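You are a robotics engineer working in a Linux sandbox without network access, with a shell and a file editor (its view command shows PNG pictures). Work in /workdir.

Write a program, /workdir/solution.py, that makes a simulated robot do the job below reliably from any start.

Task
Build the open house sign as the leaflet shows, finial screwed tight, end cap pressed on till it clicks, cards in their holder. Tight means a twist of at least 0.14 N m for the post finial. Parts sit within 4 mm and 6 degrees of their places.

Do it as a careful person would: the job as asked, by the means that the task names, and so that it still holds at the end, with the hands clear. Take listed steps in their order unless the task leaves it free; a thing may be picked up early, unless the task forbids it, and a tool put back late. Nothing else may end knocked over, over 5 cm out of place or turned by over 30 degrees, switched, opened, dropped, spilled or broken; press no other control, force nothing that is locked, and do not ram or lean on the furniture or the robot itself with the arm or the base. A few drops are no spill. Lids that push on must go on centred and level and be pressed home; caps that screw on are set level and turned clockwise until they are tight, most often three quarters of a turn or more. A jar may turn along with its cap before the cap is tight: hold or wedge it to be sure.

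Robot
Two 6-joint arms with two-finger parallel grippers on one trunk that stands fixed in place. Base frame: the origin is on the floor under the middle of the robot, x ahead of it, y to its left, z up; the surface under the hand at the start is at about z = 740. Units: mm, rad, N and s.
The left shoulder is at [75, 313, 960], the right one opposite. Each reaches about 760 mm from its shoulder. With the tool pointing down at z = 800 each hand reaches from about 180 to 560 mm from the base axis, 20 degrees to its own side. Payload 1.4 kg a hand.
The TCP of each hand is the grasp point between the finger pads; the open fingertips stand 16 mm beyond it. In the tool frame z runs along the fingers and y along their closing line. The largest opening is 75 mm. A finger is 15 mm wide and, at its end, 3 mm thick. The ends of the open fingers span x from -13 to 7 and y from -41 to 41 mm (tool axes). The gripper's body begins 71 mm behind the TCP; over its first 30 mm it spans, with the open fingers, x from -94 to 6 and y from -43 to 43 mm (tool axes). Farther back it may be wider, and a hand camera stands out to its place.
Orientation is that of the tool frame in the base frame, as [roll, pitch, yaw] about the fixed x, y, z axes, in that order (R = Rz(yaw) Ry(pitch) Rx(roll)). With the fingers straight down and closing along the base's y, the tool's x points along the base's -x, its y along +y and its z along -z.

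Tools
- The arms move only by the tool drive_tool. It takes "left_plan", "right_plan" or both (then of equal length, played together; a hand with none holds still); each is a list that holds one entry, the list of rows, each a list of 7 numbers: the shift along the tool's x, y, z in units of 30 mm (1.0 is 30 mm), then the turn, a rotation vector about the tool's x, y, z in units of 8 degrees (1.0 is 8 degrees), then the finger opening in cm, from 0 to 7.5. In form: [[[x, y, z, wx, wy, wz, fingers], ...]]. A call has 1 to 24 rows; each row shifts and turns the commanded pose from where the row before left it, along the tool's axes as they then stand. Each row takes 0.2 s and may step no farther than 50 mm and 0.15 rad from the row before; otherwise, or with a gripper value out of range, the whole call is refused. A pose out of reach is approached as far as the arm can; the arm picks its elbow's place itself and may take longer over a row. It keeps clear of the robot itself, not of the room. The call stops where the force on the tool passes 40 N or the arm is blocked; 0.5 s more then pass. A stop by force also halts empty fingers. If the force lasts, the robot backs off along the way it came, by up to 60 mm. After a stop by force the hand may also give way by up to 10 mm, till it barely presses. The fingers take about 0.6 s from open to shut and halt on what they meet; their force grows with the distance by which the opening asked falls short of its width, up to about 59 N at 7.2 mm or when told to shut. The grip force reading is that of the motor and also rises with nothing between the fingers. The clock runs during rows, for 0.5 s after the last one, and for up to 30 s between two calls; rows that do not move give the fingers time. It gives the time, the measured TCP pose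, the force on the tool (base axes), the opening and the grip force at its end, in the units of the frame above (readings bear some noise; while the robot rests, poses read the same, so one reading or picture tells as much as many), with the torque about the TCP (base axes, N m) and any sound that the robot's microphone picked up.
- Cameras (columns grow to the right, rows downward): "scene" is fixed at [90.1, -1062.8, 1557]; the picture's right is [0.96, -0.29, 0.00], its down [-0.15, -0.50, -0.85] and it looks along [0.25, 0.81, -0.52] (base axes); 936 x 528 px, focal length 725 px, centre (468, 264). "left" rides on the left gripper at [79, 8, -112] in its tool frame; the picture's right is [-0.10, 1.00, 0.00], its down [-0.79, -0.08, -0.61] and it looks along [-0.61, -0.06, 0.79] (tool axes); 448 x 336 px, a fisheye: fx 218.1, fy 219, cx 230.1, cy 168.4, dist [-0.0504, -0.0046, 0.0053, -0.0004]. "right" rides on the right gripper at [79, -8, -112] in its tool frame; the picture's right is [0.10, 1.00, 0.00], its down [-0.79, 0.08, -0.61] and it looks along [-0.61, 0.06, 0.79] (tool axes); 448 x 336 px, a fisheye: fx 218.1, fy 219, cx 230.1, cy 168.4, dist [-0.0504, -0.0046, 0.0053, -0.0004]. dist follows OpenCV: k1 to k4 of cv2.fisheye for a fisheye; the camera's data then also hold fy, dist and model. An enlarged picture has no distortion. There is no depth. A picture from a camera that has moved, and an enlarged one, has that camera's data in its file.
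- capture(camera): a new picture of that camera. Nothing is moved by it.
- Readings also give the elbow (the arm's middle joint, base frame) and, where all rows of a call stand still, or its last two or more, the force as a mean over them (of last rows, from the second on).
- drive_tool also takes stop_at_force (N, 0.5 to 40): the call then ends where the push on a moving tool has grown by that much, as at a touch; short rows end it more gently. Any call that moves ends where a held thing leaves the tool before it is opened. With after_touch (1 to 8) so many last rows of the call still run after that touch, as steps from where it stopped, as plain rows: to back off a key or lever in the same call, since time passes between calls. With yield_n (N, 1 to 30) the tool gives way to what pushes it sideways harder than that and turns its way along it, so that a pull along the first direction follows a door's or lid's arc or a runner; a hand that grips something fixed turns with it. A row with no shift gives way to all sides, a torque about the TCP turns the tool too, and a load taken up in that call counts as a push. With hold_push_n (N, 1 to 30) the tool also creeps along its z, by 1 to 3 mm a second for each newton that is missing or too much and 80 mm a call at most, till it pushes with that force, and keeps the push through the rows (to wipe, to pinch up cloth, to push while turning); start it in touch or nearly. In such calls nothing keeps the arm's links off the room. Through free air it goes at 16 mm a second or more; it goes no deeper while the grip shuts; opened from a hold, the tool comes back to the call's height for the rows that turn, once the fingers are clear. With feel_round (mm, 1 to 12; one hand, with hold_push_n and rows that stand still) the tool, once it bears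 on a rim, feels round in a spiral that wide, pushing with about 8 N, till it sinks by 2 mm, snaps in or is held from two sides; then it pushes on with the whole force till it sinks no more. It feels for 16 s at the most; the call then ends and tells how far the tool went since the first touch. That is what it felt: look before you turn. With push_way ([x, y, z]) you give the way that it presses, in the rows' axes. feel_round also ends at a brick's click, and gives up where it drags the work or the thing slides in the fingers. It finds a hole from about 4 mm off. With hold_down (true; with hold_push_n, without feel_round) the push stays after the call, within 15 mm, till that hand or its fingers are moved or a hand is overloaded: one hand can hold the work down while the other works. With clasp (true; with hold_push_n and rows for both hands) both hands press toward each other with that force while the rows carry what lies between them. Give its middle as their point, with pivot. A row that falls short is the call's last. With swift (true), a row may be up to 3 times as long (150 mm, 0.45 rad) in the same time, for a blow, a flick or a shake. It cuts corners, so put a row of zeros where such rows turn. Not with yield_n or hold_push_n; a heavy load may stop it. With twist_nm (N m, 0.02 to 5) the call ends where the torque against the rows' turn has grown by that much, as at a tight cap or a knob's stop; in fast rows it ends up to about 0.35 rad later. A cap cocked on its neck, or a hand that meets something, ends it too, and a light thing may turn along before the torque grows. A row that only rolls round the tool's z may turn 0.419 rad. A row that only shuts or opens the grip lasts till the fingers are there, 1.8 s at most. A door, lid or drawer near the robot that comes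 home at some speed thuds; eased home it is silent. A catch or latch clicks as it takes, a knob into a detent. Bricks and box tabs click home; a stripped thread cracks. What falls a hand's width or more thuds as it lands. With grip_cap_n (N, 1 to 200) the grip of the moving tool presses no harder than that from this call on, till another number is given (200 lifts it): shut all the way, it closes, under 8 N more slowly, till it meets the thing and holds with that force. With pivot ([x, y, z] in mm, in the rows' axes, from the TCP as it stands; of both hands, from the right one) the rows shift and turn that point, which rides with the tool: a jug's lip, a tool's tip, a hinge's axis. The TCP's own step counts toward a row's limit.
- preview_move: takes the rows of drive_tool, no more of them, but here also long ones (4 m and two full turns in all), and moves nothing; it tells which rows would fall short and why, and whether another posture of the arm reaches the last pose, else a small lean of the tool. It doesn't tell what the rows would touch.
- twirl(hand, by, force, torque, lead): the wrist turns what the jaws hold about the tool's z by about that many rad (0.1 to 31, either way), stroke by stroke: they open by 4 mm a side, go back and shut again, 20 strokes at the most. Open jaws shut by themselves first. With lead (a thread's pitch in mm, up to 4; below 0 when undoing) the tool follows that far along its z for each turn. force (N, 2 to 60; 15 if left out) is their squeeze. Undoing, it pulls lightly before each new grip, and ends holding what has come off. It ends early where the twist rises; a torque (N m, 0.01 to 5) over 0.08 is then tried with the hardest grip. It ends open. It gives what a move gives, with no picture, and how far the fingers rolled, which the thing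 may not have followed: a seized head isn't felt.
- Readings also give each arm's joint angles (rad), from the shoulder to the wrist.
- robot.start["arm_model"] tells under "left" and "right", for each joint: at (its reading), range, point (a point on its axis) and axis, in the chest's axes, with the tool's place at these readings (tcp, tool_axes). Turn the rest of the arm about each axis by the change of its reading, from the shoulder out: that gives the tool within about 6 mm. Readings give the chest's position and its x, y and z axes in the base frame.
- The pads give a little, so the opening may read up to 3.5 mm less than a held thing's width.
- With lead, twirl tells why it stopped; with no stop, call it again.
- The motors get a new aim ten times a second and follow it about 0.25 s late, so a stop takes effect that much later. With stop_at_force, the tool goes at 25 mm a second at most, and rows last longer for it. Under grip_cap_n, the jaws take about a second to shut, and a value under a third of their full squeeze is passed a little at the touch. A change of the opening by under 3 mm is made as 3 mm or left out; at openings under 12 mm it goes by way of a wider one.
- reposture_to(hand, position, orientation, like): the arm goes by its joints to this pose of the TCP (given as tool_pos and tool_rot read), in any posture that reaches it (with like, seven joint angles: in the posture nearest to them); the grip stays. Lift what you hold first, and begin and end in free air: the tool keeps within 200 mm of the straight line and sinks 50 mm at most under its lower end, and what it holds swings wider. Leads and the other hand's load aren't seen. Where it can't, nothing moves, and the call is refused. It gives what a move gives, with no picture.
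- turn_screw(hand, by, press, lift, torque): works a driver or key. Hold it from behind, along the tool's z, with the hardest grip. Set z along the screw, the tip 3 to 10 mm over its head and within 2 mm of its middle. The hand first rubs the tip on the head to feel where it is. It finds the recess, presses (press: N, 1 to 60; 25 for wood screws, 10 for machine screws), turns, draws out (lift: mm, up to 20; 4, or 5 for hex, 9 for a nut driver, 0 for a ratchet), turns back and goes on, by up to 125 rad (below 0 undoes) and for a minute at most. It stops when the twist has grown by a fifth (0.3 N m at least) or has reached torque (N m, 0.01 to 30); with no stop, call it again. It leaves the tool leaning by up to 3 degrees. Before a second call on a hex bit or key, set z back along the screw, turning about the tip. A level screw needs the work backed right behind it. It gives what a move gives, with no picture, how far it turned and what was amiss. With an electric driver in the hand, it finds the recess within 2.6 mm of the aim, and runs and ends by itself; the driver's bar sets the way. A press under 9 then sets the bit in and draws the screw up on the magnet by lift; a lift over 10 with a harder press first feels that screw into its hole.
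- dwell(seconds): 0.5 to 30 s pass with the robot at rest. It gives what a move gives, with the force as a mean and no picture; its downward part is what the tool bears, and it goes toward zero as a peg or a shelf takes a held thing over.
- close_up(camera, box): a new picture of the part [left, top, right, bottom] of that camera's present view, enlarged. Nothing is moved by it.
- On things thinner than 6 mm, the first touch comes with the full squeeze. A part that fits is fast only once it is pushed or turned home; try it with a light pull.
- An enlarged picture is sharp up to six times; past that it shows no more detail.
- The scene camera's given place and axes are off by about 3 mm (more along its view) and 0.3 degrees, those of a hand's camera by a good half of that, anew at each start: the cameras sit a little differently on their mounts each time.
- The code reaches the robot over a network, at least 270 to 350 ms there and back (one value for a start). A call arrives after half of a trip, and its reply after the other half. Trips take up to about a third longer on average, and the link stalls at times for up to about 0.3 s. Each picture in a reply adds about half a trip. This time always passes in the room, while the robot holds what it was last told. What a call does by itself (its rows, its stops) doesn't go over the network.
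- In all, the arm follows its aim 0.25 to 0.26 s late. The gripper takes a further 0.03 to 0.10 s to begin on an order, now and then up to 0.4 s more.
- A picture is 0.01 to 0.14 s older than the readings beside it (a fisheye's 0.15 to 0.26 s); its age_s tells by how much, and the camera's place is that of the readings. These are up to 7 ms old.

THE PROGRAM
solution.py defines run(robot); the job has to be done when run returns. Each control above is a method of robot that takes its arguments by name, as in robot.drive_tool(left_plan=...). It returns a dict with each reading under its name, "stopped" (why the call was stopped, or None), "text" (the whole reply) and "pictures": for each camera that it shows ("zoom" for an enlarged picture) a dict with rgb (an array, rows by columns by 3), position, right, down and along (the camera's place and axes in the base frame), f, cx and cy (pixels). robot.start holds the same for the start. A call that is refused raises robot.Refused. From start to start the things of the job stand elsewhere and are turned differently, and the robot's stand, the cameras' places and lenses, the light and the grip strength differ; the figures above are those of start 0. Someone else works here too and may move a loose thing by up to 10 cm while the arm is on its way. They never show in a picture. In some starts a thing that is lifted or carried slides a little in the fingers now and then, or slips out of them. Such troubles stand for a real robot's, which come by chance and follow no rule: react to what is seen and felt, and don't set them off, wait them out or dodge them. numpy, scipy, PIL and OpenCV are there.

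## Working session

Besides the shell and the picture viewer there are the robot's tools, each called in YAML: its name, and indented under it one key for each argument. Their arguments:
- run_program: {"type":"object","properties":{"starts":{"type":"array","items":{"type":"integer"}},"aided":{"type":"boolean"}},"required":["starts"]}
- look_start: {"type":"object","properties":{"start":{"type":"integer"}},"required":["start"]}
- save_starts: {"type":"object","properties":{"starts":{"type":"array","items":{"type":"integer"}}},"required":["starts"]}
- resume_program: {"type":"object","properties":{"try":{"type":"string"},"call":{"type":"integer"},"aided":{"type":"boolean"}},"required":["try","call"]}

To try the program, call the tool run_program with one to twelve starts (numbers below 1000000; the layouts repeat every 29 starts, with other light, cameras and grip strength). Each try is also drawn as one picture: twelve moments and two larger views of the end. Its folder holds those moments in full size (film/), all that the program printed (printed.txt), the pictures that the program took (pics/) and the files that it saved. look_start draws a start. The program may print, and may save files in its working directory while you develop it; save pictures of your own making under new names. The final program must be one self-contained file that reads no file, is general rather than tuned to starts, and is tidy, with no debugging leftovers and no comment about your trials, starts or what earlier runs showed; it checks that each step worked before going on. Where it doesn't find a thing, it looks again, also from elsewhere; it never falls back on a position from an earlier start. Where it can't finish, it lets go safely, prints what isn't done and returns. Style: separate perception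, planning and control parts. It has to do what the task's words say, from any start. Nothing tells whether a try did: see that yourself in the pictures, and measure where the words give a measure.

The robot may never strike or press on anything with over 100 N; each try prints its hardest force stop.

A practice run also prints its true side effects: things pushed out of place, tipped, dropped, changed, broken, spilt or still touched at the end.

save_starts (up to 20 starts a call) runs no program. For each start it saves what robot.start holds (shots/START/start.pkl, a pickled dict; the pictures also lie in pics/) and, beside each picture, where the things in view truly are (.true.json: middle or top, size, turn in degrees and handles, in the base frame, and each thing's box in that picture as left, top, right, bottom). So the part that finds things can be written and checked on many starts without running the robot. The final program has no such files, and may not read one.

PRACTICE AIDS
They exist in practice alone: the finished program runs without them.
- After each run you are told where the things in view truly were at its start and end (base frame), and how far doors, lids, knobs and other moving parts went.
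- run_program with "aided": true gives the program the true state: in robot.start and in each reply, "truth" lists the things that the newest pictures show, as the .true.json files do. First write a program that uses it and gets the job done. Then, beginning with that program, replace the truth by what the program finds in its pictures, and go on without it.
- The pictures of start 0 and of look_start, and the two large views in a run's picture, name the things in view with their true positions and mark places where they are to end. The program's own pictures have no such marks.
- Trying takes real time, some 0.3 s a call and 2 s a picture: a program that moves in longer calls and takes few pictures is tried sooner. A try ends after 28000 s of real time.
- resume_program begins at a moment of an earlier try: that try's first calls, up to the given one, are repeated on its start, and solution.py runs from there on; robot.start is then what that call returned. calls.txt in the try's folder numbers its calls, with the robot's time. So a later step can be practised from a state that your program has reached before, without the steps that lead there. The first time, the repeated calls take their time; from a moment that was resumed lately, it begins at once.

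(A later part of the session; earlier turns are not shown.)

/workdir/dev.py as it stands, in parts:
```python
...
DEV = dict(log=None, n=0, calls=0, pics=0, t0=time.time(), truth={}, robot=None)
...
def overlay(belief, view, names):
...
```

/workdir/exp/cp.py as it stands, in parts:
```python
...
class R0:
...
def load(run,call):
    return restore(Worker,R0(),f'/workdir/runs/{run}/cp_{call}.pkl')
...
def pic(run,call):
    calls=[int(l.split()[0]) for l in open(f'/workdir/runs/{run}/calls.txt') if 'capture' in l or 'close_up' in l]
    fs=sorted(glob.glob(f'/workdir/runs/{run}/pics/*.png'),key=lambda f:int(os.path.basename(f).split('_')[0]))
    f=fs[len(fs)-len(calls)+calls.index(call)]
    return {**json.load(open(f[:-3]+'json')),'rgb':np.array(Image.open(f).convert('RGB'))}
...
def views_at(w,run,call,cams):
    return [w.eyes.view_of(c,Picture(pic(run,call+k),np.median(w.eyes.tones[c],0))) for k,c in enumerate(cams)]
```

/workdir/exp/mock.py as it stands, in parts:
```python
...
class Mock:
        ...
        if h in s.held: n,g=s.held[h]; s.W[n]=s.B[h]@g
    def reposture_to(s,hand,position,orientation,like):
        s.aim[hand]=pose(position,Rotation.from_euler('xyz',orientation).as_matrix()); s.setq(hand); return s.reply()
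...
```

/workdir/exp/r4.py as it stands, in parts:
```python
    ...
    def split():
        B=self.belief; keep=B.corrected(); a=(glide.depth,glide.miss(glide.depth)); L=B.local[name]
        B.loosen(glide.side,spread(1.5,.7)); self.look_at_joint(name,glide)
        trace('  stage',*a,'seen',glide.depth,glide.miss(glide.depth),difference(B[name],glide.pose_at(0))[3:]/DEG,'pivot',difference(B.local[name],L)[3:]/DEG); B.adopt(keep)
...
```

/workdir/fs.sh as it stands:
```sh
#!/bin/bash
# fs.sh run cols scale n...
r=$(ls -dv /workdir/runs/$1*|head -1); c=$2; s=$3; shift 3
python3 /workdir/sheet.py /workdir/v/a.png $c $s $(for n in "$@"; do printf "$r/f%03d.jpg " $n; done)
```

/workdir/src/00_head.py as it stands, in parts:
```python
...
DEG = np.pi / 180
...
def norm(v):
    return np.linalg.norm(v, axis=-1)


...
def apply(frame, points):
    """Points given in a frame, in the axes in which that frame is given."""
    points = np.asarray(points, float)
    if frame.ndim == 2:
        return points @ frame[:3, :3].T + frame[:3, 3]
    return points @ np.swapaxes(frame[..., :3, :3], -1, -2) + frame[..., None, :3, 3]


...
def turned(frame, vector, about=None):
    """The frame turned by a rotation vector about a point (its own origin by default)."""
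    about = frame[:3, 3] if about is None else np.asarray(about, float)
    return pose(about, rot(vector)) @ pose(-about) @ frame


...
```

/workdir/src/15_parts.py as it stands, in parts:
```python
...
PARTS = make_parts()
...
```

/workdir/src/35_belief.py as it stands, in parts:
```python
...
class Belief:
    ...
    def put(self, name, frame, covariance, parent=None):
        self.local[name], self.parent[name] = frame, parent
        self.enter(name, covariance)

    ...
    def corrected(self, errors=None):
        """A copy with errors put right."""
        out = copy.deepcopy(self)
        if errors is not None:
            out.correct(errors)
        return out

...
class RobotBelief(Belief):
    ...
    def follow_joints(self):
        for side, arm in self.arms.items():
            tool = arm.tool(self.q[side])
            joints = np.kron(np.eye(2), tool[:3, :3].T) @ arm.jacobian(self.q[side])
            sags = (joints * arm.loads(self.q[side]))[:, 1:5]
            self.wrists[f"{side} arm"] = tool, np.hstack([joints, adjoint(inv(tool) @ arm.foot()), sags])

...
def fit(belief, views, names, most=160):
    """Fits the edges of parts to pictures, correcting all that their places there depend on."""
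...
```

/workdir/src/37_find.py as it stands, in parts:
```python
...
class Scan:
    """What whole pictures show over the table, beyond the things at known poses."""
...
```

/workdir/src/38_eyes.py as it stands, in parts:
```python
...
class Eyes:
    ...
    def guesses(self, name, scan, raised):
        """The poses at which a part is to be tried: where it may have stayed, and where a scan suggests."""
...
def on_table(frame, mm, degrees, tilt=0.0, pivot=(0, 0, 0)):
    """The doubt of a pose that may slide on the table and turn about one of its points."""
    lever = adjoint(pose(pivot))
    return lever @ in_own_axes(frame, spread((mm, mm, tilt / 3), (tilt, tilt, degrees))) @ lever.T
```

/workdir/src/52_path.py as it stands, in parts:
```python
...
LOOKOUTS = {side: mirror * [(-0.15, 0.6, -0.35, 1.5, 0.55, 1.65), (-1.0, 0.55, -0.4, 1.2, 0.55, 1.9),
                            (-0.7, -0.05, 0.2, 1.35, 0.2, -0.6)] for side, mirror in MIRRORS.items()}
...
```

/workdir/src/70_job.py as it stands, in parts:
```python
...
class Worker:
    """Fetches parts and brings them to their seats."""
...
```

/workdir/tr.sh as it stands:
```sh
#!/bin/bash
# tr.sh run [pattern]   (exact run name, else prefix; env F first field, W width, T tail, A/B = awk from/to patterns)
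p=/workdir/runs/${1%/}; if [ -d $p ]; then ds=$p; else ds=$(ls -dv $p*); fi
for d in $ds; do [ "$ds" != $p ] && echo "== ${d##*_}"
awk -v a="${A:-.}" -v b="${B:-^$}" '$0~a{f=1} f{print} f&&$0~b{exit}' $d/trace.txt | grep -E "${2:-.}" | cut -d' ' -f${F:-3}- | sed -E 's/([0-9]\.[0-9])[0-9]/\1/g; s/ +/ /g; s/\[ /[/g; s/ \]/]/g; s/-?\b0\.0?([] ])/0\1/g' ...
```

View /workdir/runs/040_start9/film.png

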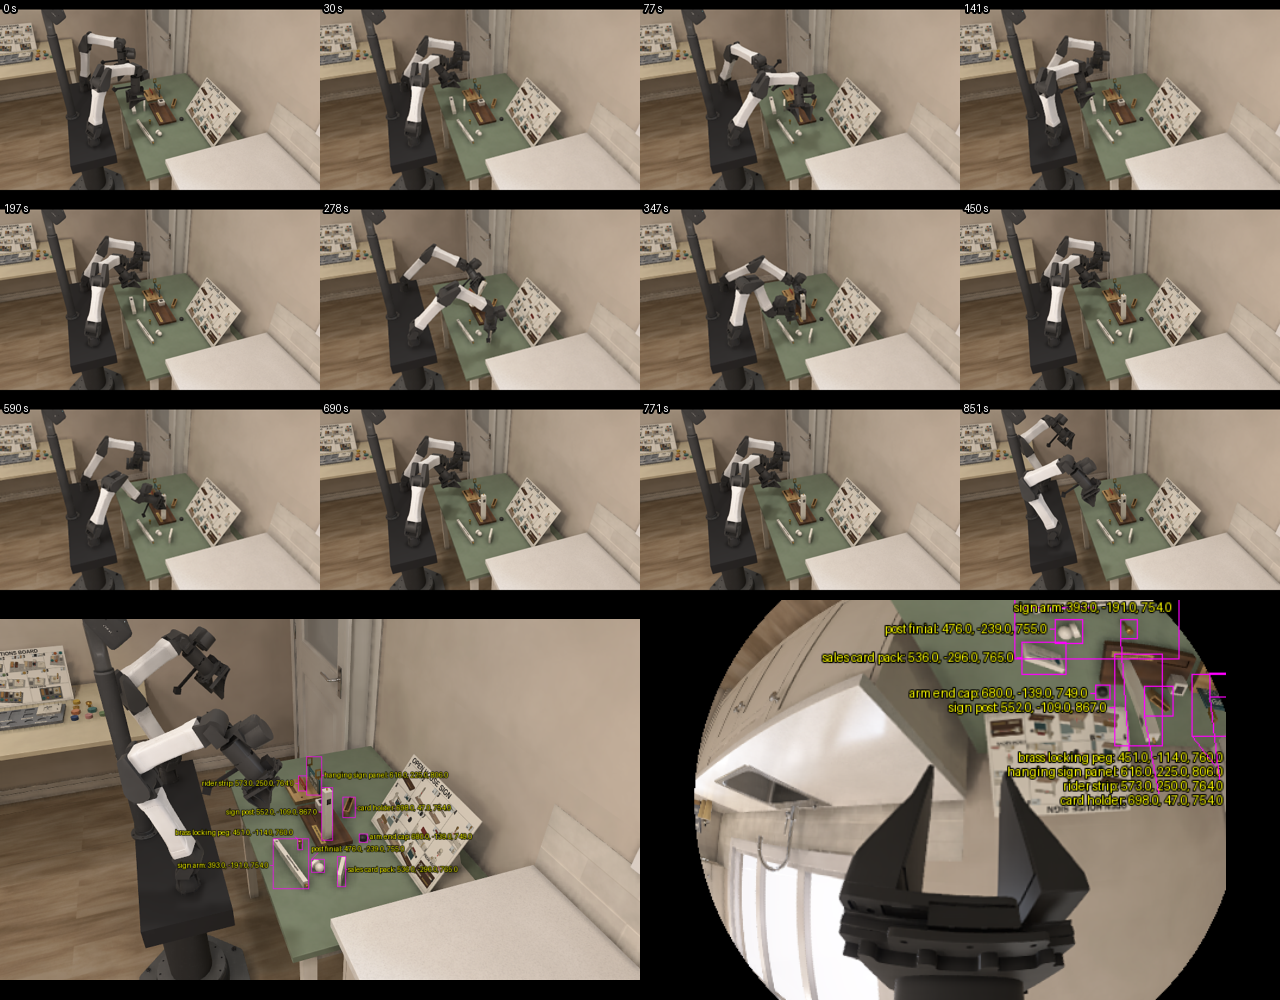

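```bash
cd /workdir && ./tr.sh 040_start9 . | head -32; ./tr.sh 040 'FIND base' | tr '\n' ' '; ./fs.sh 040_start9 1 0.8 1 2 3; cat src/37_find.py; grep -n '"base"' -B1 -A12 src/15_parts.py | head -70
```

```text
fit#1 base n206 f47 w32 moved 0.0mm 0.0deg
fit#2 base n82 f14 w7 moved 0.0mm 0.0deg
fit#3 base n200 f17 w5 moved 0.0mm 0.0deg
FIND base 0 0.4 off 5mm 180deg
fit#4 base n68 f29 w18 moved 12.9mm 1.9deg
fit#5 base n106 f45 w23 moved 0.2mm 0.1deg
fit#6 rack n175 f67 w54 moved 0.0mm 0.0deg
FIND rack 0 0.6 off 5mm 0deg
fit#7 leaflet n174 f53 w24 moved 0.0mm 0.0deg
fit#8 leaflet n138 f14 w3 moved 0.0mm 0.0deg
fit#9 leaflet n95 f7 w5 moved 0.0mm 0.0deg
fit#10 leaflet n178 f2 w2 moved 0.0mm 0.0deg
FIND leaflet 0 0.4 
fit#11 panel n460 f53 w43 moved 1.3mm 0.3deg
fit#12 panel n114 f2 w2 moved 0.0mm 0.0deg
fit#13 panel n188 f58 w50 moved 0.0mm 0.0deg
fit#14 panel n187 f60 w50 moved 0.0mm 0.0deg
FIND panel 0 0.6 off 3mm 0deg
fit#15 rider n213 f73 w48 moved 0.5mm 0.0deg
twins holder ['81+14', '82+18']
fit#16 holder n167 f81 w49 moved 0.0mm 0.0deg
FIND holder 0 0.6 off 4mm 0deg
twins arm ['55-1', '71+18']
fit#17 arm n189 f71 w44 moved 0.0mm 0.0deg
FIND arm 0 0.6 off 4mm 0deg
twins post ['72-15', '91+18']
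fit#18 post n159 f90 w66 moved 0.0mm 0.0deg
FIND post 0 0.8 off 4mm 0deg
twins cards ['91+0', '90+4']
fit#19 cards n189 f90 w78 moved 0.0mm 0.0deg
FIND cards 0 0.9 off 4mm 1deg
fit#20 finial n219 f83 w50 moved 0.0mm 0.0deg
== start0 FIND base 0 0.6 off 6mm 0deg == start1 FIND base 0 0.7 off 4mm 0deg == start2 FIND base 0 0.7 off 3mm 0deg FIND base 0 0.7 off 1mm 0deg == start3 FIND base 0 0.1 off 579mm 91deg FIND base 0 0.6 off 10mm 0deg == start4 FIND base 0 0.7 off 2mm 0deg == start5 FIND base 0 0.7 off 2mm 0deg == start7 FIND base 0 0.6 off 3mm 0deg == start8 FIND base 0 0.7 off 3mm 0deg == start9 FIND base 0 0.4 off 5mm 180deg == start11 FIND base 0 0.7 off 4mm 0deg == start13 FIND base 0 0.7 off 5mm 0deg == start14 FIND base 0 0.1 off 652mm 90deg FIND base 0 0.1 off 572mm 90deg FIND base 0 0.7 off 9mm 1deg # ======================================================================================
# Perception: guessing where a part is from its colour and bulk
# ======================================================================================

CELL = 3.0
CELLS = np.stack(np.meshgrid(np.arange(120, 960, CELL), np.arange(-750, 620, CELL), [0], indexing="ij"), -1)


def pattern(name, lying):
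    """Heights, and weights for the cells there: above 0 within a part's paint, below 0 round it."""
    part, painted = PARTS[name], Shape()
    for hull in itertools.compress(part.shape.hulls, np.equal(part.shape.paints, part.paint)):
        painted.solid(apply(lying, hull), part.paint)
    half = int(norm(painted.vertices[:, :2]).max() / CELL) + 10
    steps = CELL * np.arange(-half, half + 1)
    if name == "leaflet":  # it hides what lies behind it, so only its foot tells
        along, behind = np.meshgrid(np.abs(steps) - painted.high[0], steps - painted.low[1], indexing="ij")
        strip = np.abs(behind - 20) < 20
        heights, zones = [TABLE_TOP], [(1, strip & (along < 0)), (-0.4, strip & (np.abs(along - 16) < 12)),
                                       (-0.6, (along < 25) & (np.abs(behind + 14) < 12))]
    else:
        heights = painted.low[2] + np.ptp(painted.vertices[:, 2]) * np.array([0.2, 0.55, 0.9, 1]) + (0, 0, 0, 9)
        around = np.stack(np.meshgrid(steps, steps, heights, indexing="ij"), -1)
        distance = painted.distance(around.reshape(-1, 3)).reshape(around.shape[:-1])
        zones = [(1, distance < 0.6), (-0.8, (distance > 4) & (distance < 17))]
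    return heights, sum(weight * zone / zone.sum() for weight, zone in zones).astype(np.float32)


class Scan:
    """What whole pictures show over the table, beyond the things at known poses."""

    def __init__(self, belief, views, poses):
        self.layers = []
        for view in views:
            coarse = np.stack(np.meshgrid(*(np.arange(1, size, 3) for size in view.picture.size)), -1)
            far, known = cast(view.things(belief, poses), view.picture.rays(coarse).reshape(-1, 3))
            far = np.where(known == GREEN, 1e4, np.minimum(far, 1e4)).reshape(coarse.shape[:2]) * view.picture.shows(coarse)
            self.layers.append((view.picture, inv(belief[view.camera]), far, known.reshape(far.shape)))
        green = self.presence(GREEN, [TABLE_TOP])[..., 0] > 0.5
        patches = ndimage.label(ndimage.binary_opening(green, iterations=3))[0]
        large = np.isin(patches, np.flatnonzero(np.bincount(patches.ravel()) > 1500)[1:])
        beyond = np.ones(green.shape, np.uint8)
        if large.any():
            cv2.fillConvexPoly(beyond, cv2.convexHull(np.argwhere(large)[:, ::-1]), 0)
        self.off_table = CELL * ndimage.distance_transform_edt(beyond)

    def presence(self, paint, heights):
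        """From 0 to 1, for each cell at given heights: how well all pictures that see it show a paint there."""
        points = (CELLS + np.outer(heights, Z)).astype(np.float32)
        total, weight = 0.3 * np.log(0.15), 0.3
        for picture, back, far, known in self.layers:
            seen = apply(back.astype(np.float32), points.reshape(len(points), -1, 3))
            pixels = picture.project(seen).astype(np.float32)
            likeness = picture.likeness(picture.rgb, GREEN)
            if paint != GREEN:
                likeness, far = picture.likeness(picture.rgb, paint) * (1 - likeness), far * (known != paint)
            visible = cv2.remap(far, pixels / 3, None, cv2.INTER_NEAREST) > norm(seen)
            total += visible * np.log(0.03 + cv2.remap(likeness, pixels, None, cv2.INTER_LINEAR))
            weight += visible
        return np.exp(total / weight).reshape(points.shape[:-1]).astype(np.float32)

    def guesses(self, name, rest, raised, count):
        """The likeliest poses of a part that rests in a given way, so far above the table; best first, as (merit, pose)."""
        part, lying = PARTS[name], shifted(resting(name, rest), raised * Z)
        heights, weights = pattern(name, lying)
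        half, extent = len(weights) // 2, np.abs(apply(lying, part.shape.vertices)).max(0) + 10
        found = np.pad(self.presence(part.paint, heights), ((half, half), (half, half), (0, 0)))
        step = 360 if part.round and abs(rest[2, 2]) > 0.99 else int(np.clip(700 / part.shape.radius, 3, 20))
        yaws = range(*(part.yaws if rest is part.rests[0] else (0, 360)), step)
        turns = (cv2.warpAffine(weights, cv2.getRotationMatrix2D((half, half), yaw, 1), weights.shape[:2]) for yaw in yaws)
        merits = np.array([cv2.matchTemplate(found, turn, cv2.TM_CCORR) for turn in turns])
        best, out = merits.max(0) * (self.off_table < part.shape.radius / 4), []
        for _ in range(count):
            i, j = np.unravel_index(best.argmax(), best.shape)
            out.append((best[i, j], pose(CELLS[i, j, 0], rot(yaws[merits[:, i, j].argmax()] * DEG * Z)) @ lying))
            best[(np.abs(apply(lying @ inv(out[-1][1]), CELLS[:, :, 0])) < extent).all(-1)] = -1
        return out


72-    return {
73:        "base": Part(base, BROWN, 1),
74-        "rack": Part(rack, TAN, 1),
75-        "leaflet": Part(leaflet, ANY, 1, yaws=(-150, -30)),
76-        "post": Part(post, WHITE, 2, (ON_END, ON_SIDE),
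77-                     [((0, 0, z), line, 28, abs(z - 90) / 20) for z in (25, 80, 100, 120, 140, 185) for line in (X, Y)]
78-                     + [((0, 0, 160), Y, 28, 3.5)],
79:                     "base", pose((-85, 25, 12)), -Z, 44, corner=(14, 14, 0)),
80-        "arm": Part(arm, WHITE, 1, (UPRIGHT, ON_SIDE, ON_SIDE.T, INVERTED),
81-                    [((x, 0, -14), line, width, abs(x - 55) / 30) for x in (20, 45, 70, 95, 120, 145, 170)
82-                     for line, width in ((Y, 16), (Z, 28))],
83-                    "post", pose((14, 0, 172.3)), -X, 56, [(-56, 0, -11)], (0, 8, 11)),
84-        "peg": Part(peg, BRASS, 24, (UPRIGHT, rot(X * 81 * DEG), INVERTED),
85-                    [((x, 0, 33 + abs(x) / 2), Y, 16, abs(x) / 2) for x in (-2, 0, 2)] + [((0, 0, 8), Y, 7.7, 1)],
86-                    "arm", pose((-37.5, 0, -26)), -Z, 26, corner=(2.7, 2.7, 0), inset=(1.2, 1.2, 0), steady=(5, 0), spare=10),
87-        "panel": Part(panel, TEAL, 1, (UPRIGHT, rot(X * 83.5 * DEG), rot(-X * 83.5 * DEG)),
88-                      [((x, 0, z), Y, width, cost) for x in (-52, 52)
89-                       for z, width, cost in ((106, 24.6, 0), (68, 5, 0.6), (40, 5, 1.5), (15, 5, 2.5))]
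90-                      + [((x, y, 104.2), Z, 37, 12) for x in (-52, 52) for y in (-11.5, 11.5)]
91-                      + [((x, 0, 106), X, 10, 0.5) for x in (-52, 52)] + [((0, 0, 67), Y, 5, 0)],
--
106-                       + [((x, y, 21), Y, 5.5, 3) for x in (-20, 20) for y in (-10.25, 10.25)],
107:                       "base", pose((-60, -39, 17)), -Z, 5, corner=(49, 13, 0), bite=2.5),
108-        "cards": Part(cards, WHITE, 2, (UPRIGHT, ON_SIDE),
109-                      [((x, 0, 38), Y, 13, abs(x) / 60) for x in (-32, -16, 0, 16, 32)]
110-                      + [((x, 0, 25.5), Z, 51, 6) for x in (-25, 25)],
111-                      "holder", pose((0, 0, 4)), -Z, 24, corner=(44.5, 6.5, 0)),
112-    }
113-
114-
115-PARTS = make_parts()
116-# How far each part may shift and turn in its seat, in its own axes.
117-PLAY = {"post": spread(0.2, 0.6), "arm": spread((1, 0.2, 0.2), 0.6), "peg": spread(0.2, 1),
118-        "panel": spread((2.5, 2, 0.2), (1.2, 0.2, 0.6)), "cap": spread(0.1, 0.3), "rider": spread((1, 0.2, 0.2), (3, 0.3, 0.3)),
119-        "finial": spread(0.1, 0.3), "holder": spread(0.4, 0.4), "cards": spread(0.6, (2, 0.3, 0.7))}Traceback (most recent call last):
  File "/workdir/sheet.py", line 14, in <module>
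    sheet(sys.argv[4:],sys.argv[1],int(sys.argv[2]),float(sys.argv[3]))
    ~~~~~^^^^^^^^^^^^^^^^^^^^^^^^^^^^^^^^^^^^^^^^^^^^^^^^^^^^^^^^^^^^^^
  File "/workdir/sheet.py", line 4, in sheet
    ims=[Image.open(p).convert('RGB') if isinstance(p,str) else p for p in paths]
         ~~~~~~~~~~^^^
    fp = builtins.open(filename, "rb")
FileNotFoundError: [Errno 2] No such file or directory: '/workdir/runs/040_start9/f001.jpg'
```

View /workdir/v/a.png

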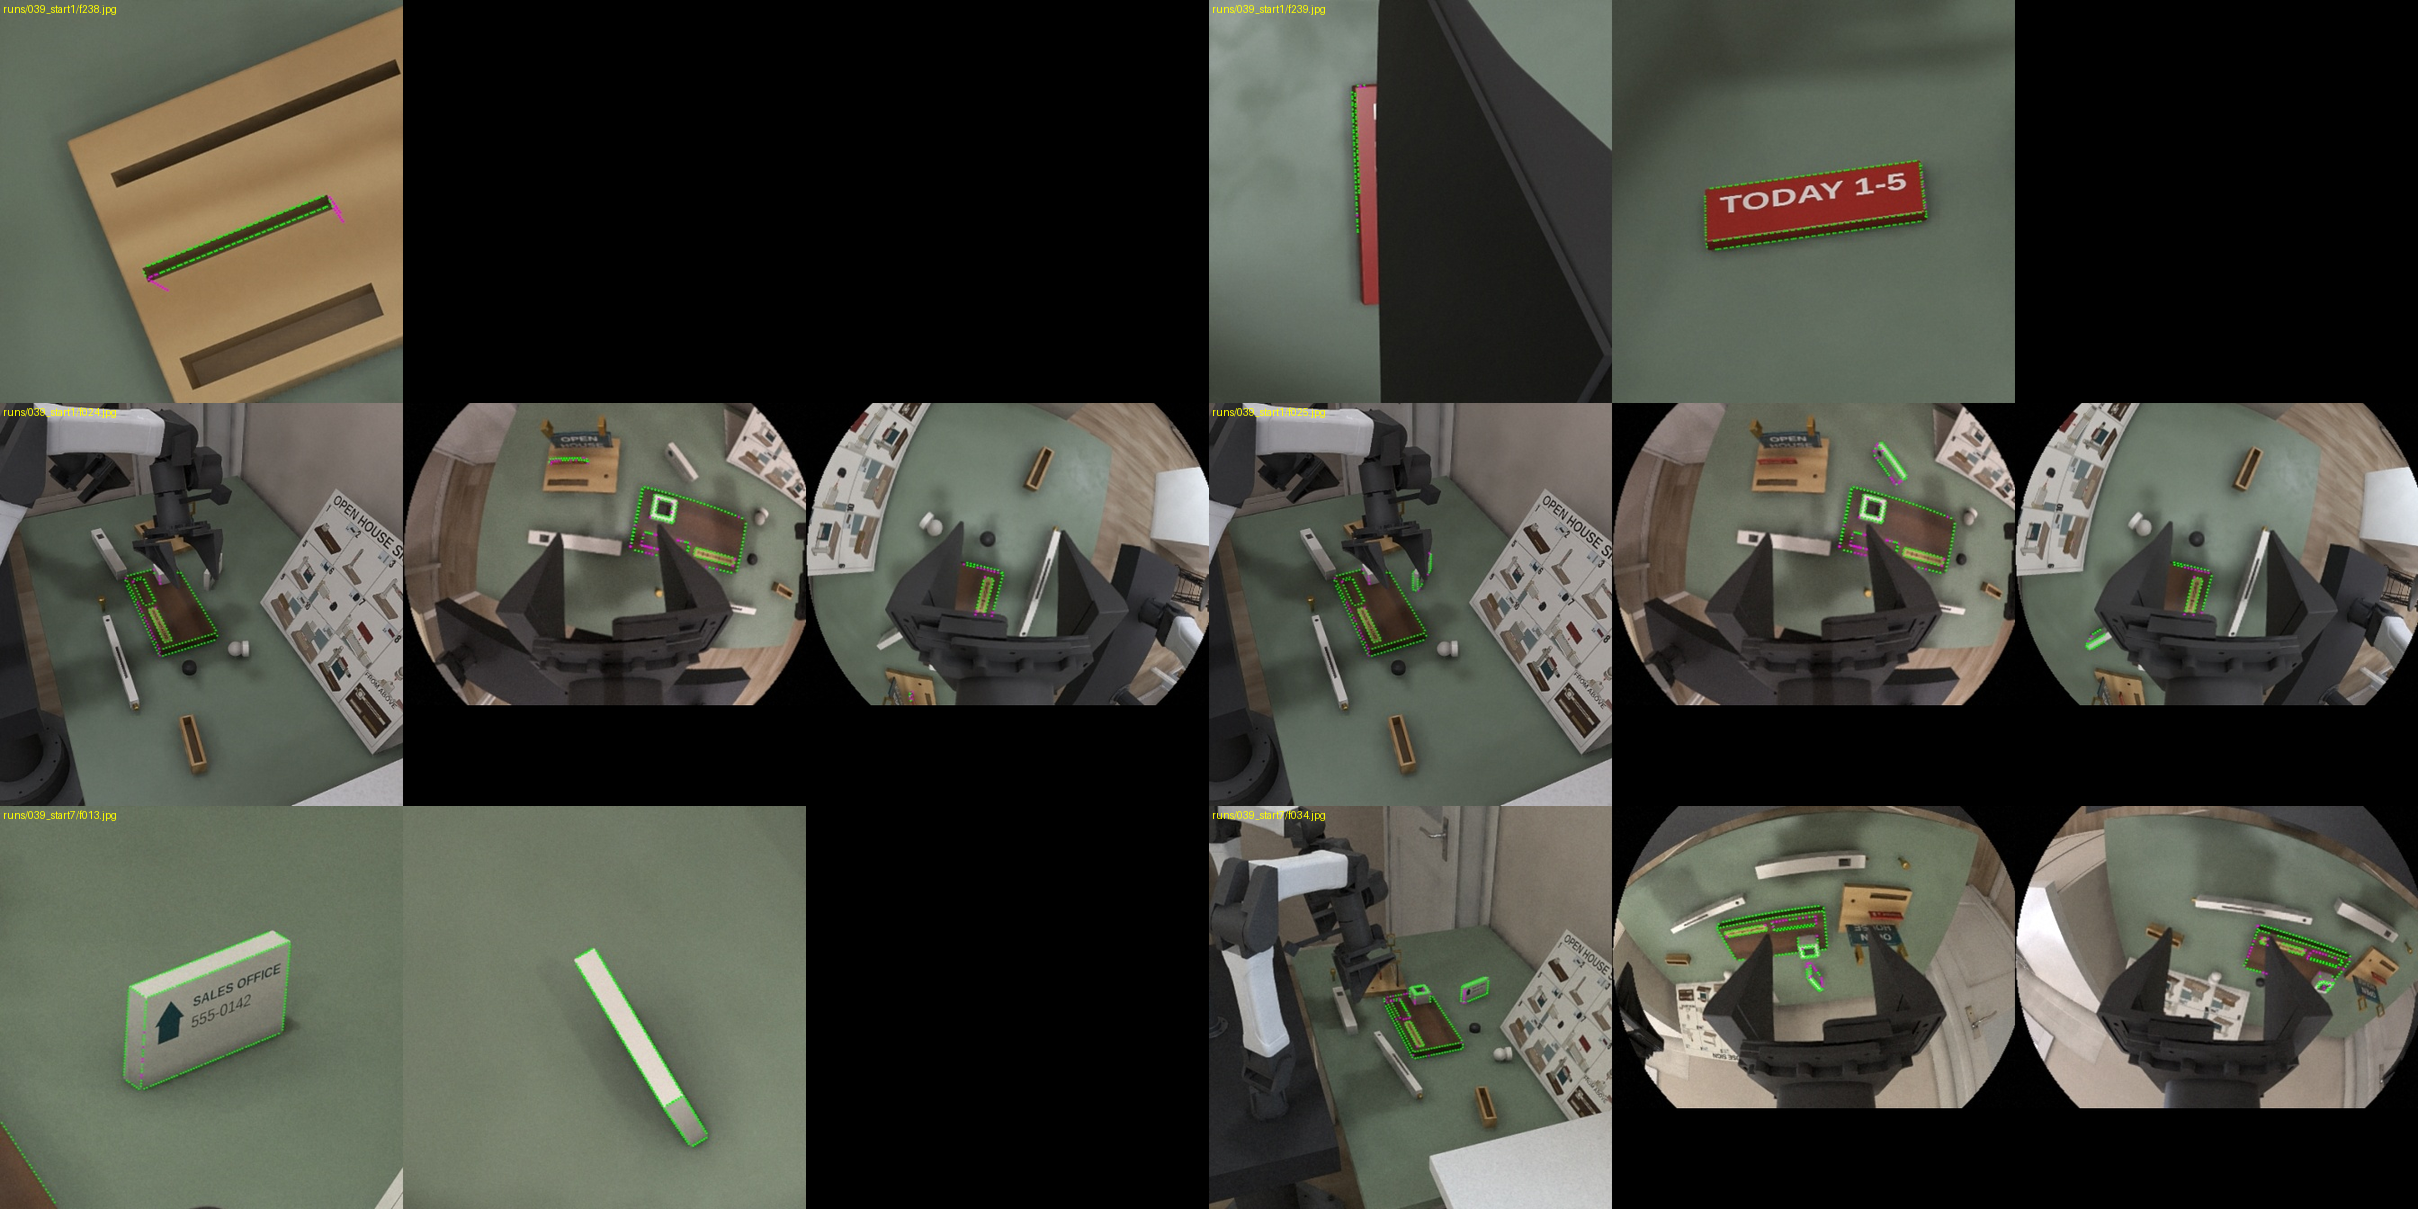

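```bash
cd /workdir && cat exp/cp.py fs.sh; head -c 900 runs/040_start9/calls.txt | cut -c1-110; ls runs/040_start9/pics | head -12; cat src/30_view.py | sed -n 95,217p
```

```text
import sys,pickle,glob,re,os; sys.path.insert(0,'/workdir')
import solution as S
from solution import *
class R0:
    class Refused(Exception): pass
def load(run,call):
    return restore(Worker,R0(),f'/workdir/runs/{run}/cp_{call}.pkl')
import json
from PIL import Image
def pic(run,call):
    calls=[int(l.split()[0]) for l in open(f'/workdir/runs/{run}/calls.txt') if 'capture' in l or 'close_up' in l]
    fs=sorted(glob.glob(f'/workdir/runs/{run}/pics/*.png'),key=lambda f:int(os.path.basename(f).split('_')[0]))
    f=fs[len(fs)-len(calls)+calls.index(call)]
    return {**json.load(open(f[:-3]+'json')),'rgb':np.array(Image.open(f).convert('RGB'))}
def show(B,views,names,out='/workdir/v/a.png',sc=.6):
    cv2.imwrite(out,cv2.resize(np.hstack([overlay(B,v,names) for v in views])[...,::-1],None,fx=sc,fy=sc,interpolation=cv2.INTER_AREA))
def views_at(w,run,call,cams):
    return [w.eyes.view_of(c,Picture(pic(run,call+k),np.median(w.eyes.tones[c],0))) for k,c in enumerate(cams)]
#!/bin/bash
# fs.sh run cols scale n...
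r=$(ls -dv /workdir/runs/$1*|head -1); c=$2; s=$3; shift 3
python3 /workdir/sheet.py /workdir/v/a.png $c $s $(for n in "$@"; do printf "$r/f%03d.jpg " $n; done)
1 0.9 s reposture_to
2 1.9 s reposture_to
3 4.5 s drive_tool
4 7.4 s drive_tool
5 12.4 s drive_tool
6 18.1 s drive_tool
7 19.5 s drive_tool
8 19.9 s capture
9 20.4 s capture
10 20.9 s capture
11 23.9 s close_up
12 24.4 s close_up
13 25.1 s close_up
14 25.6 s close_up
15 26.3 s close_up
16 26.9 s close_up
17 30.4 s close_up
18 30.9 s close_up
19 33.0 s close_up
20 33.5 s close_up
21 39.1 s close_up
22 39.7 s close_up
23 40.2 s close_up
24 40.9 s close_up
25 41.4 s close_up
26 42.0 s close_up
27 42.5 s close_up
28 44.5 s close_up
29 45.0 s close_up
30 47.9 s close_up
31 48.4 s close_up
32 51.7 s close_up
33 52.3 s close_up
34 54.8 s close_up
35 55.3 s close_up
36 57.3 s close_up
37 57.9 s close_up
38 59.9 s close_up
39 60.4 s close_up
40 61.8 s close_up
41 62.3 s close_up
42 67.7 s drive_tool
43 70.9 s drive_tool
44 76.6 s drive_tool
45 77.8 s drive_tool
46 78.1 s capture
47 78.7 s capture
000_left.json
000_left.png
000_right.json
000_right.png
000_scene.json
000_scene.png
011_scene.json
011_scene.png
012_left.json
012_left.png
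013_right.json
013_right.png
        paint, far = np.where(reach < far, colour, paint), np.minimum(far, reach)
    return far, paint


# ======================================================================================
# Perception: fitting a shape's edges to pictures
# ======================================================================================

class Probes:
    """The visible edge points of a shape, each with the picture's best edges across it.

    gain: how far each point moves across its edge (pixels) for a twist of the shape.
    offsets, merits: where the candidate edges lie and how well they suit (0 to 1).
    worth: how surely an edge is to be seen there.
    bearing: like gain, but for motions that take the shape's rim about equally far, and free of scale.
    """

    CANDIDATES = 4

    def __init__(self, picture, shape, frame, others, covariance, most):
        sharp, points, tangents, blur, numbers = shape.outline(inv(frame)[:3, 3])
        seen = apply(frame, points)
        pixels = picture.project(seen)
        along = picture.project(apply(frame, points + shape.STEP * tangents)) - pixels
        length = norm(along) * (picture.shows(pixels) & (seen[:, 2] > 20))
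        spacing = max(3.0, length.sum() / most)
        pick = np.flatnonzero(np.diff(np.floor(np.cumsum(length) / spacing), prepend=0) > 0)
        self.count = len(pick)
        if not self.count:
            return
        sharp = apply(frame, sharp[pick])
        across = unit(along[pick]) @ np.array([[0, 1], [-1, 0]])
        slopes = np.stack([dot(picture.project(seen[pick] + 0.1 * axis) - pixels[pick], across) / 0.1
                           for axis in np.eye(3)], -1)
        aside = unit(slopes) * np.maximum(0.9, 2 / np.maximum(norm(slopes), 0.1))[:, None]
        far, paint = cast([(shape, frame), *others], unit(np.vstack([sharp, sharp - aside, sharp + aside])))
        far, paint = far.reshape(3, -1), paint.reshape(3, -1)
        free = (far[0] > norm(sharp) - 0.6) & (far[1:].min(0) > norm(sharp) - 25)
        pick, slopes, paints, behind = pick[free], slopes[free], paint[1:, free], (far[1:] > norm(sharp) + 10)[:, free]
        self.count = len(pick)
        if not self.count:
            return
        self.pixels, own, plain = pixels[pick], slopes @ frame[:3, :3], paints[0] != paints[1]
        self.gain = np.hstack([own, np.cross(points[pick], own)])
        self.bearing = np.hstack([unit(own), np.cross(points[pick] - shape.middle, unit(own)) / shape.radius])
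        self.worth = np.where(plain, 1.0, 0.45)
        self.noise = np.hypot(np.where(plain, 0.4, 0.55), norm(slopes) * np.hypot(blur[pick], 0.08))
        _, edge, counts = np.unique(numbers[pick], return_inverse=True, return_counts=True)
        self.weights = 1 / (self.noise ** 2 * (1 + counts[edge] / 4))  # one edge's points share much of their error
        doubt = np.sqrt(np.maximum(dot(self.gain @ covariance, self.gain), 0))
        self.search(picture, across[free], paints, behind & plain, int(np.clip(3 * np.percentile(doubt, 90) + 4, 6, 90)))

    def search(self, picture, across, paints, behind, reach):
        steps = np.arange(-reach - 4, reach + 5)
        line = self.pixels[:, None] + steps[:, None] * across[:, None]
        along = across[:, None] @ np.array([[0, -1.3], [1.3, 0]])
        before, middle, after = (picture.colours(line + k * along) for k in (-1, 0, 1))
        profile = (before + middle + after) / 3
        slope = norm(ndimage.gaussian_filter1d(profile, 0.9, axis=1, order=1))
        sideways = norm(ndimage.uniform_filter1d(after - before, 3, axis=1)) / 2.6
        contrast = slope / (profile.mean(-1) + 40)
        merit = contrast ** 2 / (contrast ** 2 + 0.02 ** 2) / (1 + (sideways / (0.45 * slope + 0.3)) ** 4)
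        smooth = ndimage.uniform_filter1d(profile, 2, axis=1)
        left, top, right = slope[:, 3:-5], slope[:, 4:-4], slope[:, 5:-3]
        merit = merit[:, 4:-4] * ((top > left) & (top >= right)) * picture.shows(line[:, 4:-4], 2)
        merit *= top / (ndimage.maximum_filter1d(top, 7, axis=1) + 1e-6)
        for side, colours in enumerate((smooth[:, 2:-6], smooth[:, 7:-1])):
            right_paint, wrong_paint = (picture.likeness(colours, paints[k][:, None]) for k in (side, 1 - side))
            merit *= 0.15 + 0.85 * np.maximum(right_paint, 0.8 * behind[side][:, None] * (1 - wrong_paint))
        peaks = steps[4:-4] + np.clip(0.5 * (right - left) / np.maximum(2 * top - left - right, 1e-6), -0.5, 0.5)
        best = np.argsort(-merit * (1 - 0.3 * np.abs(steps[4:-4]) / reach), axis=1)[:, :self.CANDIDATES]
        self.offsets, self.merits = np.take_along_axis(peaks, best, 1), np.take_along_axis(merit, best, 1)


class Match:
    """The probes of several shapes and pictures, all moved by one vector of errors."""

    def __init__(self, probes, twists):
        """twists: for each set of probes, the matrix that turns the errors into its shape's twist."""
        self.gain = np.vstack([each.gain @ twist for each, twist in zip(probes, twists)])
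        self.offsets, self.merits, self.noise, self.weights, self.worth = (
            np.concatenate([getattr(each, field) for each in probes]).astype(np.float32)
            for field in ("offsets", "merits", "noise", "weights", "worth"))

    def pull(self, moves, slack=0.0):
        """For moves of the points (pixels): the support that each finds, and the way to that edge."""
        moves, sharpness = moves.astype(np.float32), -0.5 / (np.float32(slack) ** 2 + (2 * self.noise) ** 2)
        support, gaps = np.zeros_like(moves), np.zeros_like(moves)
        for offsets, merits in zip(self.offsets.T, self.merits.T):
            here = merits * np.exp(np.maximum(sharpness * (offsets - moves) ** 2, -30))
            support, gaps = np.maximum(here, support), np.where(here > support, offsets - moves, gaps)
        return support, gaps

    def best_errors(self, covariance, present, searching):
        """The best supported errors under a Gaussian belief; the probes were laid at the present ones.

        A search climbs from many drawn guesses, else it climbs from the present errors alone.
        """
        values, vectors = np.linalg.eigh(covariance)
        root = vectors * np.sqrt(np.maximum(values, 0))
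        values, vectors = np.linalg.eigh(root.T @ (self.gain.T @ self.gain) @ root / len(self.gain))
        root = root @ vectors[:, values >= min(0.02 ** 2, values[-1])]
        gain, start, size = self.gain @ root, -self.gain @ present, root.shape[1]
        worth = self.worth * min(1.0, 120 / self.worth.sum())

        def fittest(guesses, slack, count):
            scores = self.pull(start + guesses @ gain.T, slack)[0] @ worth - 0.5 * dot(guesses, guesses)
            return guesses[np.argsort(-scores)[:count]]

        guesses, slack, doubt = np.linalg.lstsq(gain, -start, rcond=None)[0][None], 1.0, np.sqrt(abs(values.sum()))
        if searching and doubt > 1:
            drawn = np.random.default_rng(0).normal(size=(int(min(60 * doubt, 1200)), size))
            drawn *= np.linspace(0.5, 1.5, len(drawn))[:, None] * (values[-size:] > 0.3)
            slack = min(doubt / 4, 10.0) + 0.5
            guesses = np.vstack([guesses, fittest(drawn, slack, 20)])
        for slack in [*np.geomspace(slack, 0.5, 9 if searching else 3), 0, 0]:
            support, gaps = self.pull(start + guesses @ gain.T, slack)
            weighted = gain.T * (support * self.weights / (1 + (slack / 4 / self.noise) ** 2))[:, None]
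            guesses = guesses + np.linalg.solve(weighted @ gain + np.eye(size),
                                                weighted @ gaps[..., None] - guesses[..., None])[..., 0]
        return root @ fittest(guesses, 0, 1)[0]
```

```bash
cd /workdir/exp && cat > t20.py <<'EOF'
from cp import *
run='040_start9'
cp=sorted(int(f.split('_')[-1][:-4]) for f in glob.glob(f'/workdir/runs/{run}/cp_*'))[0]
w=load(run,cp); st=DEV['start']; r=R0(); r.start=st
w=Worker(r); B=w.belief
B.q['left']=LOOKOUTS['left'][0]; B.q['right']=LOOKOUTS['right'][1]; B.follow_joints()
v0=views_at(w,run,8,['scene'])
cams=[min(['scene','left','right'],key=lambda c:norm(B[c+' camera'][:3,3]-pic(run,k)['position'])) for k in (11,12)]; print(cams)
vs=views_at(w,run,11,cams)
g=w.eyes.guesses('base',Scan(B,v0,{}),0)[0]; print(g[:3,3],np.arctan2(g[1,0],g[0,0])/DEG)
part=PARTS['base']
def f(at):
    t=B.corrected(); t.put('base',at,on_table(at,3+part.shape.radius/25,min(400/part.shape.radius,12),.02,part.shape.middle))
    s=fit(t,vs,['base']); a=s.belief['base']; print(a[:3,3],np.arctan2(a[1,0],a[0,0])/DEG,s.expected,s.found,s.weakest); return s
flip=lambda a:turned(a,np.pi*Z,apply(a,part.shape.middle))
a=f(g); b=f(flip(g)); c=f(flip(a.belief['base'])); d=f(flip(b.belief['base']))
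cv2.imwrite('/workdir/v/a.png',cv2.resize(np.hstack([overlay(s.belief,v,['base']) for s in (a,b) for v in vs])[...,::-1],None,fx=.7,fy=.7,interpolation=cv2.INTER_AREA))
EOF
python3 t20.py
```

```text
['scene', 'right']
[567. -60. 740.] -91.99999999999999
[567.72 -35.39 740.  ] -90.24411427416008 203.09999 0.81359047 0.4989050001505331
[569.35 -30.96 740.  ] 89.81421180833858 208.35 0.47155377 0.32132887521987763
[568.31 -24.31 740.  ] 89.93385287881084 206.35 0.47469848 0.328343791250285
[565.74 -24.75 740.  ] -90.28269866756108 202.09999 0.821681 0.5874124926844488
```

```bash
cd /workdir && P='MOVE|TROUBLE|LAG|RECAL|TEXT|BASE|slide'; for s in 1 7; do echo == $s; A='MOVE rider place' ./tr.sh 040_start$s "$P|SIGN|held|stroke" | head -24; done; for s in 5 13 14; do echo == $s; ./tr.sh 040_start$s "$P" | head -24; done
```

```text
== 1
MOVE rider place right 3.9 
SIGN {'rider': '0.1/1.6'} true po+1.0 ar+1.0 pa-2.5 ri+2.5z929
SIGN {'arm': '0.1/2.6', 'panel': '-0.6/0.5', 'rider': '0.2/1.8'} true po+1.0 ar+1.0 pa-2.5 ri+2.5z929
MOVE finial take right 8.7 
held [-0.2 -0.1 -1.2 0 -0.6 0]
MOVE finial place right 3.6 
SIGN {'finial': '6.1/0.1'} true po+1.0 ar+1.0 pa-2.5 ri+1.5z929
stroke left 4.2 100.0 [-0.9 0 -0.3 9.]
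TEXT drive_tool stopped in row 6 (left hand): the torque grew by the amount asked; the commanded pose is now the measured one
TEXT drive_tool stopped in row 7 (left hand): the torque grew by the amount asked; the commanded pose is now the measured one
TEXT drive_tool stopped in row 7 (left hand): the torque grew by the amount asked; the commanded pose is now the measured one
SIGN {'arm': '-0.1/1.8', 'panel': '-0.1/1.1', 'rider': '-0.5/1.6'} true po+1.0 ar+2.0 pa-2.5 ri+1.5z929
MOVE holder take right 6.3 
LAG [-0.9 2.1 -8.0 0 0.3 1.0] [-0.8 1. -0.4 1.2 0.2 0.7] [-3.8, 4.0, 0.6]
LAG [-0.9 2.1 -8.0 0 0.3 1.0] [-0.8 1. -0.4 1.2 0.2 0.7] [-3.8, 4.0, 0.6]
LAG [-0.5 1.2 -9.6 -0.8 0.9 0.2] [-0.8 1.0 -0.3 1.0 0.2 0.8] [-0.4, -5.8, 13.1]
LAG [-0.8 0.6 -10.9 -1.2 1.1 0.1] [-0.8 1.0 -0.3 1.0 0.2 0.7] [-4.5, -0.7, 13.6]
TROUBLE the right hand met something
SIGN {'arm': '-0.1/1.8', 'panel': '-0.3/1.8', 'rider': '-0.6/1.6'} true po+1.0 ar+2.0 pa-2.5 ri+1.5z929
MOVE holder take right 6.1 
LAG [-2.3 5.2 -6.8 1.2 1.1 -0.6] [-0.8 1.0 -0.4 1.2 0.2 0.7] [-3.5, 3.8, 0]
LAG [-2.3 5.2 -6.8 1.2 1.1 -0.6] [-0.8 1.0 -0.4 1.2 0.2 0.7] [-3.5, 3.8, 0]
LAG [0.3 2.4 -6.7 0.3 0.2 0] [-0.8 1.0 -0.3 1.1 0.2 0.7] [-0.6, -1.0, 3.5]
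LAG [-1.3 1.3 -11.2 -0.2 0.9 0.1] [-0.8 1.0 -0.3 1.0 0.2 0.7] [-1.2, -3.9, 10.1]
== 7
MOVE rider place right 0.4 
SIGN {'rider': '0.0/0.9'} true po+1.0 ar+1.0 pa-1.5 ri-0.5z929
SIGN {'arm': '0.4/2.9', 'panel': '0.3/0.2', 'rider': '0.0/0.8'} true po+1.0 ar+1.0 pa-1.5 ri-0.5z929
MOVE finial take right 14.1 
held [1.3 -0.2 -0.4 0.1 0.6 0.2]
MOVE finial set down right 10.9 
MOVE finial take left 3.8 
held [16.0 -0.7 -1.5 0.9 8.4 1.3]
MOVE finial place left 4.0 
TROUBLE the finial has turned too far in the hand
SIGN {'arm': '1.3/3.0', 'panel': '-0.2/0.1', 'rider': '-0.1/0.9'} true po+1.0 ar+1.0 pa-1.5 ri-0.5z929
MOVE finial set down left 10.8 
MOVE finial take left 3.9 
LAG [5.5 1.9 -7.4 0.2 -0.9 -0.2] [-0.6 0.3 0.7 0.4 0.3 -1.0] [-0.2, 1.0, 6.3]
LAG [13.3 7.4 -9.1 2.3 -3.8 -0.3] [-0.6 0.4 0.7 0.4 0.2 -1.0] [1.6, 0.5, 13.7]
TROUBLE the left hand met something
SIGN {'arm': '-0.1/2.8', 'panel': '0.8/0.0', 'rider': '-0.2/0.6'} true po+1.0 ar+1.0 pa-1.5 ri-0.5z929
MOVE finial take left 4.0 
LAG [4.5 1.1 -6.9 0.5 -0.6 -0.5] [-0.6 0.3 0.7 0.4 0.3 -1.0] [0.5, 0.0, 6.2]
LAG [8.8 3.5 -14.4 0.6 -1.0 -0.2] [-0.6 0.3 0.7 0.4 0.3 -1.0] [2.0, 0.4, 5.1]
TROUBLE the left hand met something
LAG [5.2 3.1 -11.6 0.5 -0.3 0.6] [-0.7 0.2 0.6 0.6 0.3 -1.1] [2.2, -0.1, -2.0]
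SIGN {'arm': '-0.1/2.6', 'panel': '0.7/0.2', 'rider': '-0.2/0.6'} true po+1.0 ar+1.0 pa-1.5 ri-0.5z929
MOVE finial take left 4.0 
== 5
BASE [-42. 0 -6.]
MOVE post take left 6.4 
MOVE post place left 1.1 
MOVE arm take right 4.0 
MOVE arm place right 5.6 
TEXT drive_tool stopped in row 2 (right hand): the held thing left the tool; the commanded pose is now the measured one
TROUBLE a move was stopped: stopped in row 2 (right hand): the held thing left the tool; the commanded pose is now the measured one
MOVE arm take right 4.0 
MOVE arm place right 1.0 
slide [-12.0 -4.2 -4.8 1.0 1.6 -3.0] [11.7, -4.5, -5.5]
slide [-6.0 -4.7 -3.8 0.9 1.4 -2.0] [9.7, -3.5, -5.8]
slide [-4.4 -4.1 -3.7 0.8 1.6 -1.6] [10.2, -3.0, -6.0]
slide [-3.0 -3.3 -3.9 0.8 1.6 -1.3] [10.0, 2.0, -4.9]
slide [-5.8 -4.7 -0.3 0.2 0.2 -2.8] [-1.9, 0.4, 1.3]
slide [-5.2 -4.7 -0.9 0.3 0.5 -2.1] [1.2, -2.4, 0.8]
slide [-4.7 -4.7 -0.9 0.3 0.7 -1.7] [4.4, -2.4, 0]
slide [-3.4 -3.7 -0.6 0.3 0.7 -1.4] [5.4, 0.7, -0.7]
MOVE peg take left 5.1 
LAG [-7.0 -4.7 -12.2 -7.6 -12.7 8.4] [-0.6 0.2 0.8 0.5 0.8 -1.1] [0.0, 1.4, -0.6]
MOVE peg place left 1.2 
LAG [-6.2 4.4 0 -1.3 -0.9 -0.2] [-0.3 1.0 -1.1 1.4 -0.8 1.1] [-5.4, 1.2, -0.2]
LAG [-6.2 4.4 0 -1.3 -0.9 -0.2] [-0.3 1.0 -1.1 1.4 -0.8 1.1] [-5.4, 1.2, -0.2]
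TEXT drive_tool heard: thud
TROUBLE the peg isn't seen on the sign
== 13
BASE [-42. 0 -6.]
MOVE post take right 2.8 
MOVE post place right 0.4 
MOVE arm take right 14.3 
MOVE arm hand over right 12.6 
LAG [-3.8 -6.3 0 -0.3 0.7 -1.0] [0.3 -0.3 0 1.3 0 0] [1.0, 0.2, 0.2]
LAG [-3.8 -6.3 0 -0.3 0.7 -1.0] [0.3 -0.3 0 1.3 0 0] [1.0, 0.2, 0.2]
MOVE arm place left 2.5 
LAG [-1.7 1.7 -7.3 1.4 1. -1.0] [-0.9 1.1 -0.4 0 0.8 -0.3] [-4.8, 5.6, 2.2]
slide [-15.1 -5.4 -3.2 1.1 1.3 -3.0] [11.9, -7.4, -4.1]
slide [-10.3 -6.1 -3.0 0.9 1.4 -2.4] [10.1, -1.4, -3.7]
slide [-6.7 -5.2 -4. 0.8 2.0 -1.7] [9.7, -0.7, -3.8]
slide [-4.2 -5.4 -2.9 0.5 1.9 -1.5] [8.9, 3.6, -2.7]
slide [-8.8 -7.2 -0.1 0.1 0.7 -3.2] [-0.7, 3.5, 0.2]
slide [-7.7 -6.7 -0.9 0.2 1.1 -2.3] [6.8, -3.0, -3.0]
slide [-6.3 -5.8 -0.7 0 1.1 -2.] [3.0, 4.5, -3.2]
slide [-6.0 -5.8 -0.4 0 1.2 -1.8] [5.8, 0.9, -2.3]
MOVE peg take left 17.5 
MOVE peg set down left 14.2 
MOVE peg take left 7.1 
MOVE peg place left 2.4 
MOVE panel take right 19.5 
LAG [-5.5 -2.0 -5.2 0 1.3 0.8] [0.3 -0.3 -0.1 1.3 0 0] [1.1, 0.8, 1.7]
LAG [-5.5 -2.0 -5.2 0 1.3 0.8] [0.3 -0.3 -0.1 1.3 0 0] [1.1, 0.8, 1.7]
== 14
BASE [0 0 0]
MOVE post take left 5.9 
MOVE post place left 3.1 
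MOVE arm take right 4.8 
MOVE arm place right 2.2 
TROUBLE the right hand can't reach that far
MOVE peg take left 21.6 
TROUBLE the peg isn't where it was
MOVE peg take left 22.1 
TROUBLE the peg isn't where it was
MOVE peg take left 22.3 
TROUBLE the peg isn't where it was
MOVE peg take left 22.4 
TROUBLE the peg isn't where it was
MOVE peg take left 22.5 
TROUBLE the peg isn't where it was
MOVE peg take left 22.5 
TROUBLE the peg isn't where it was
MOVE peg take left 22.6 
TROUBLE the peg isn't where it was
```

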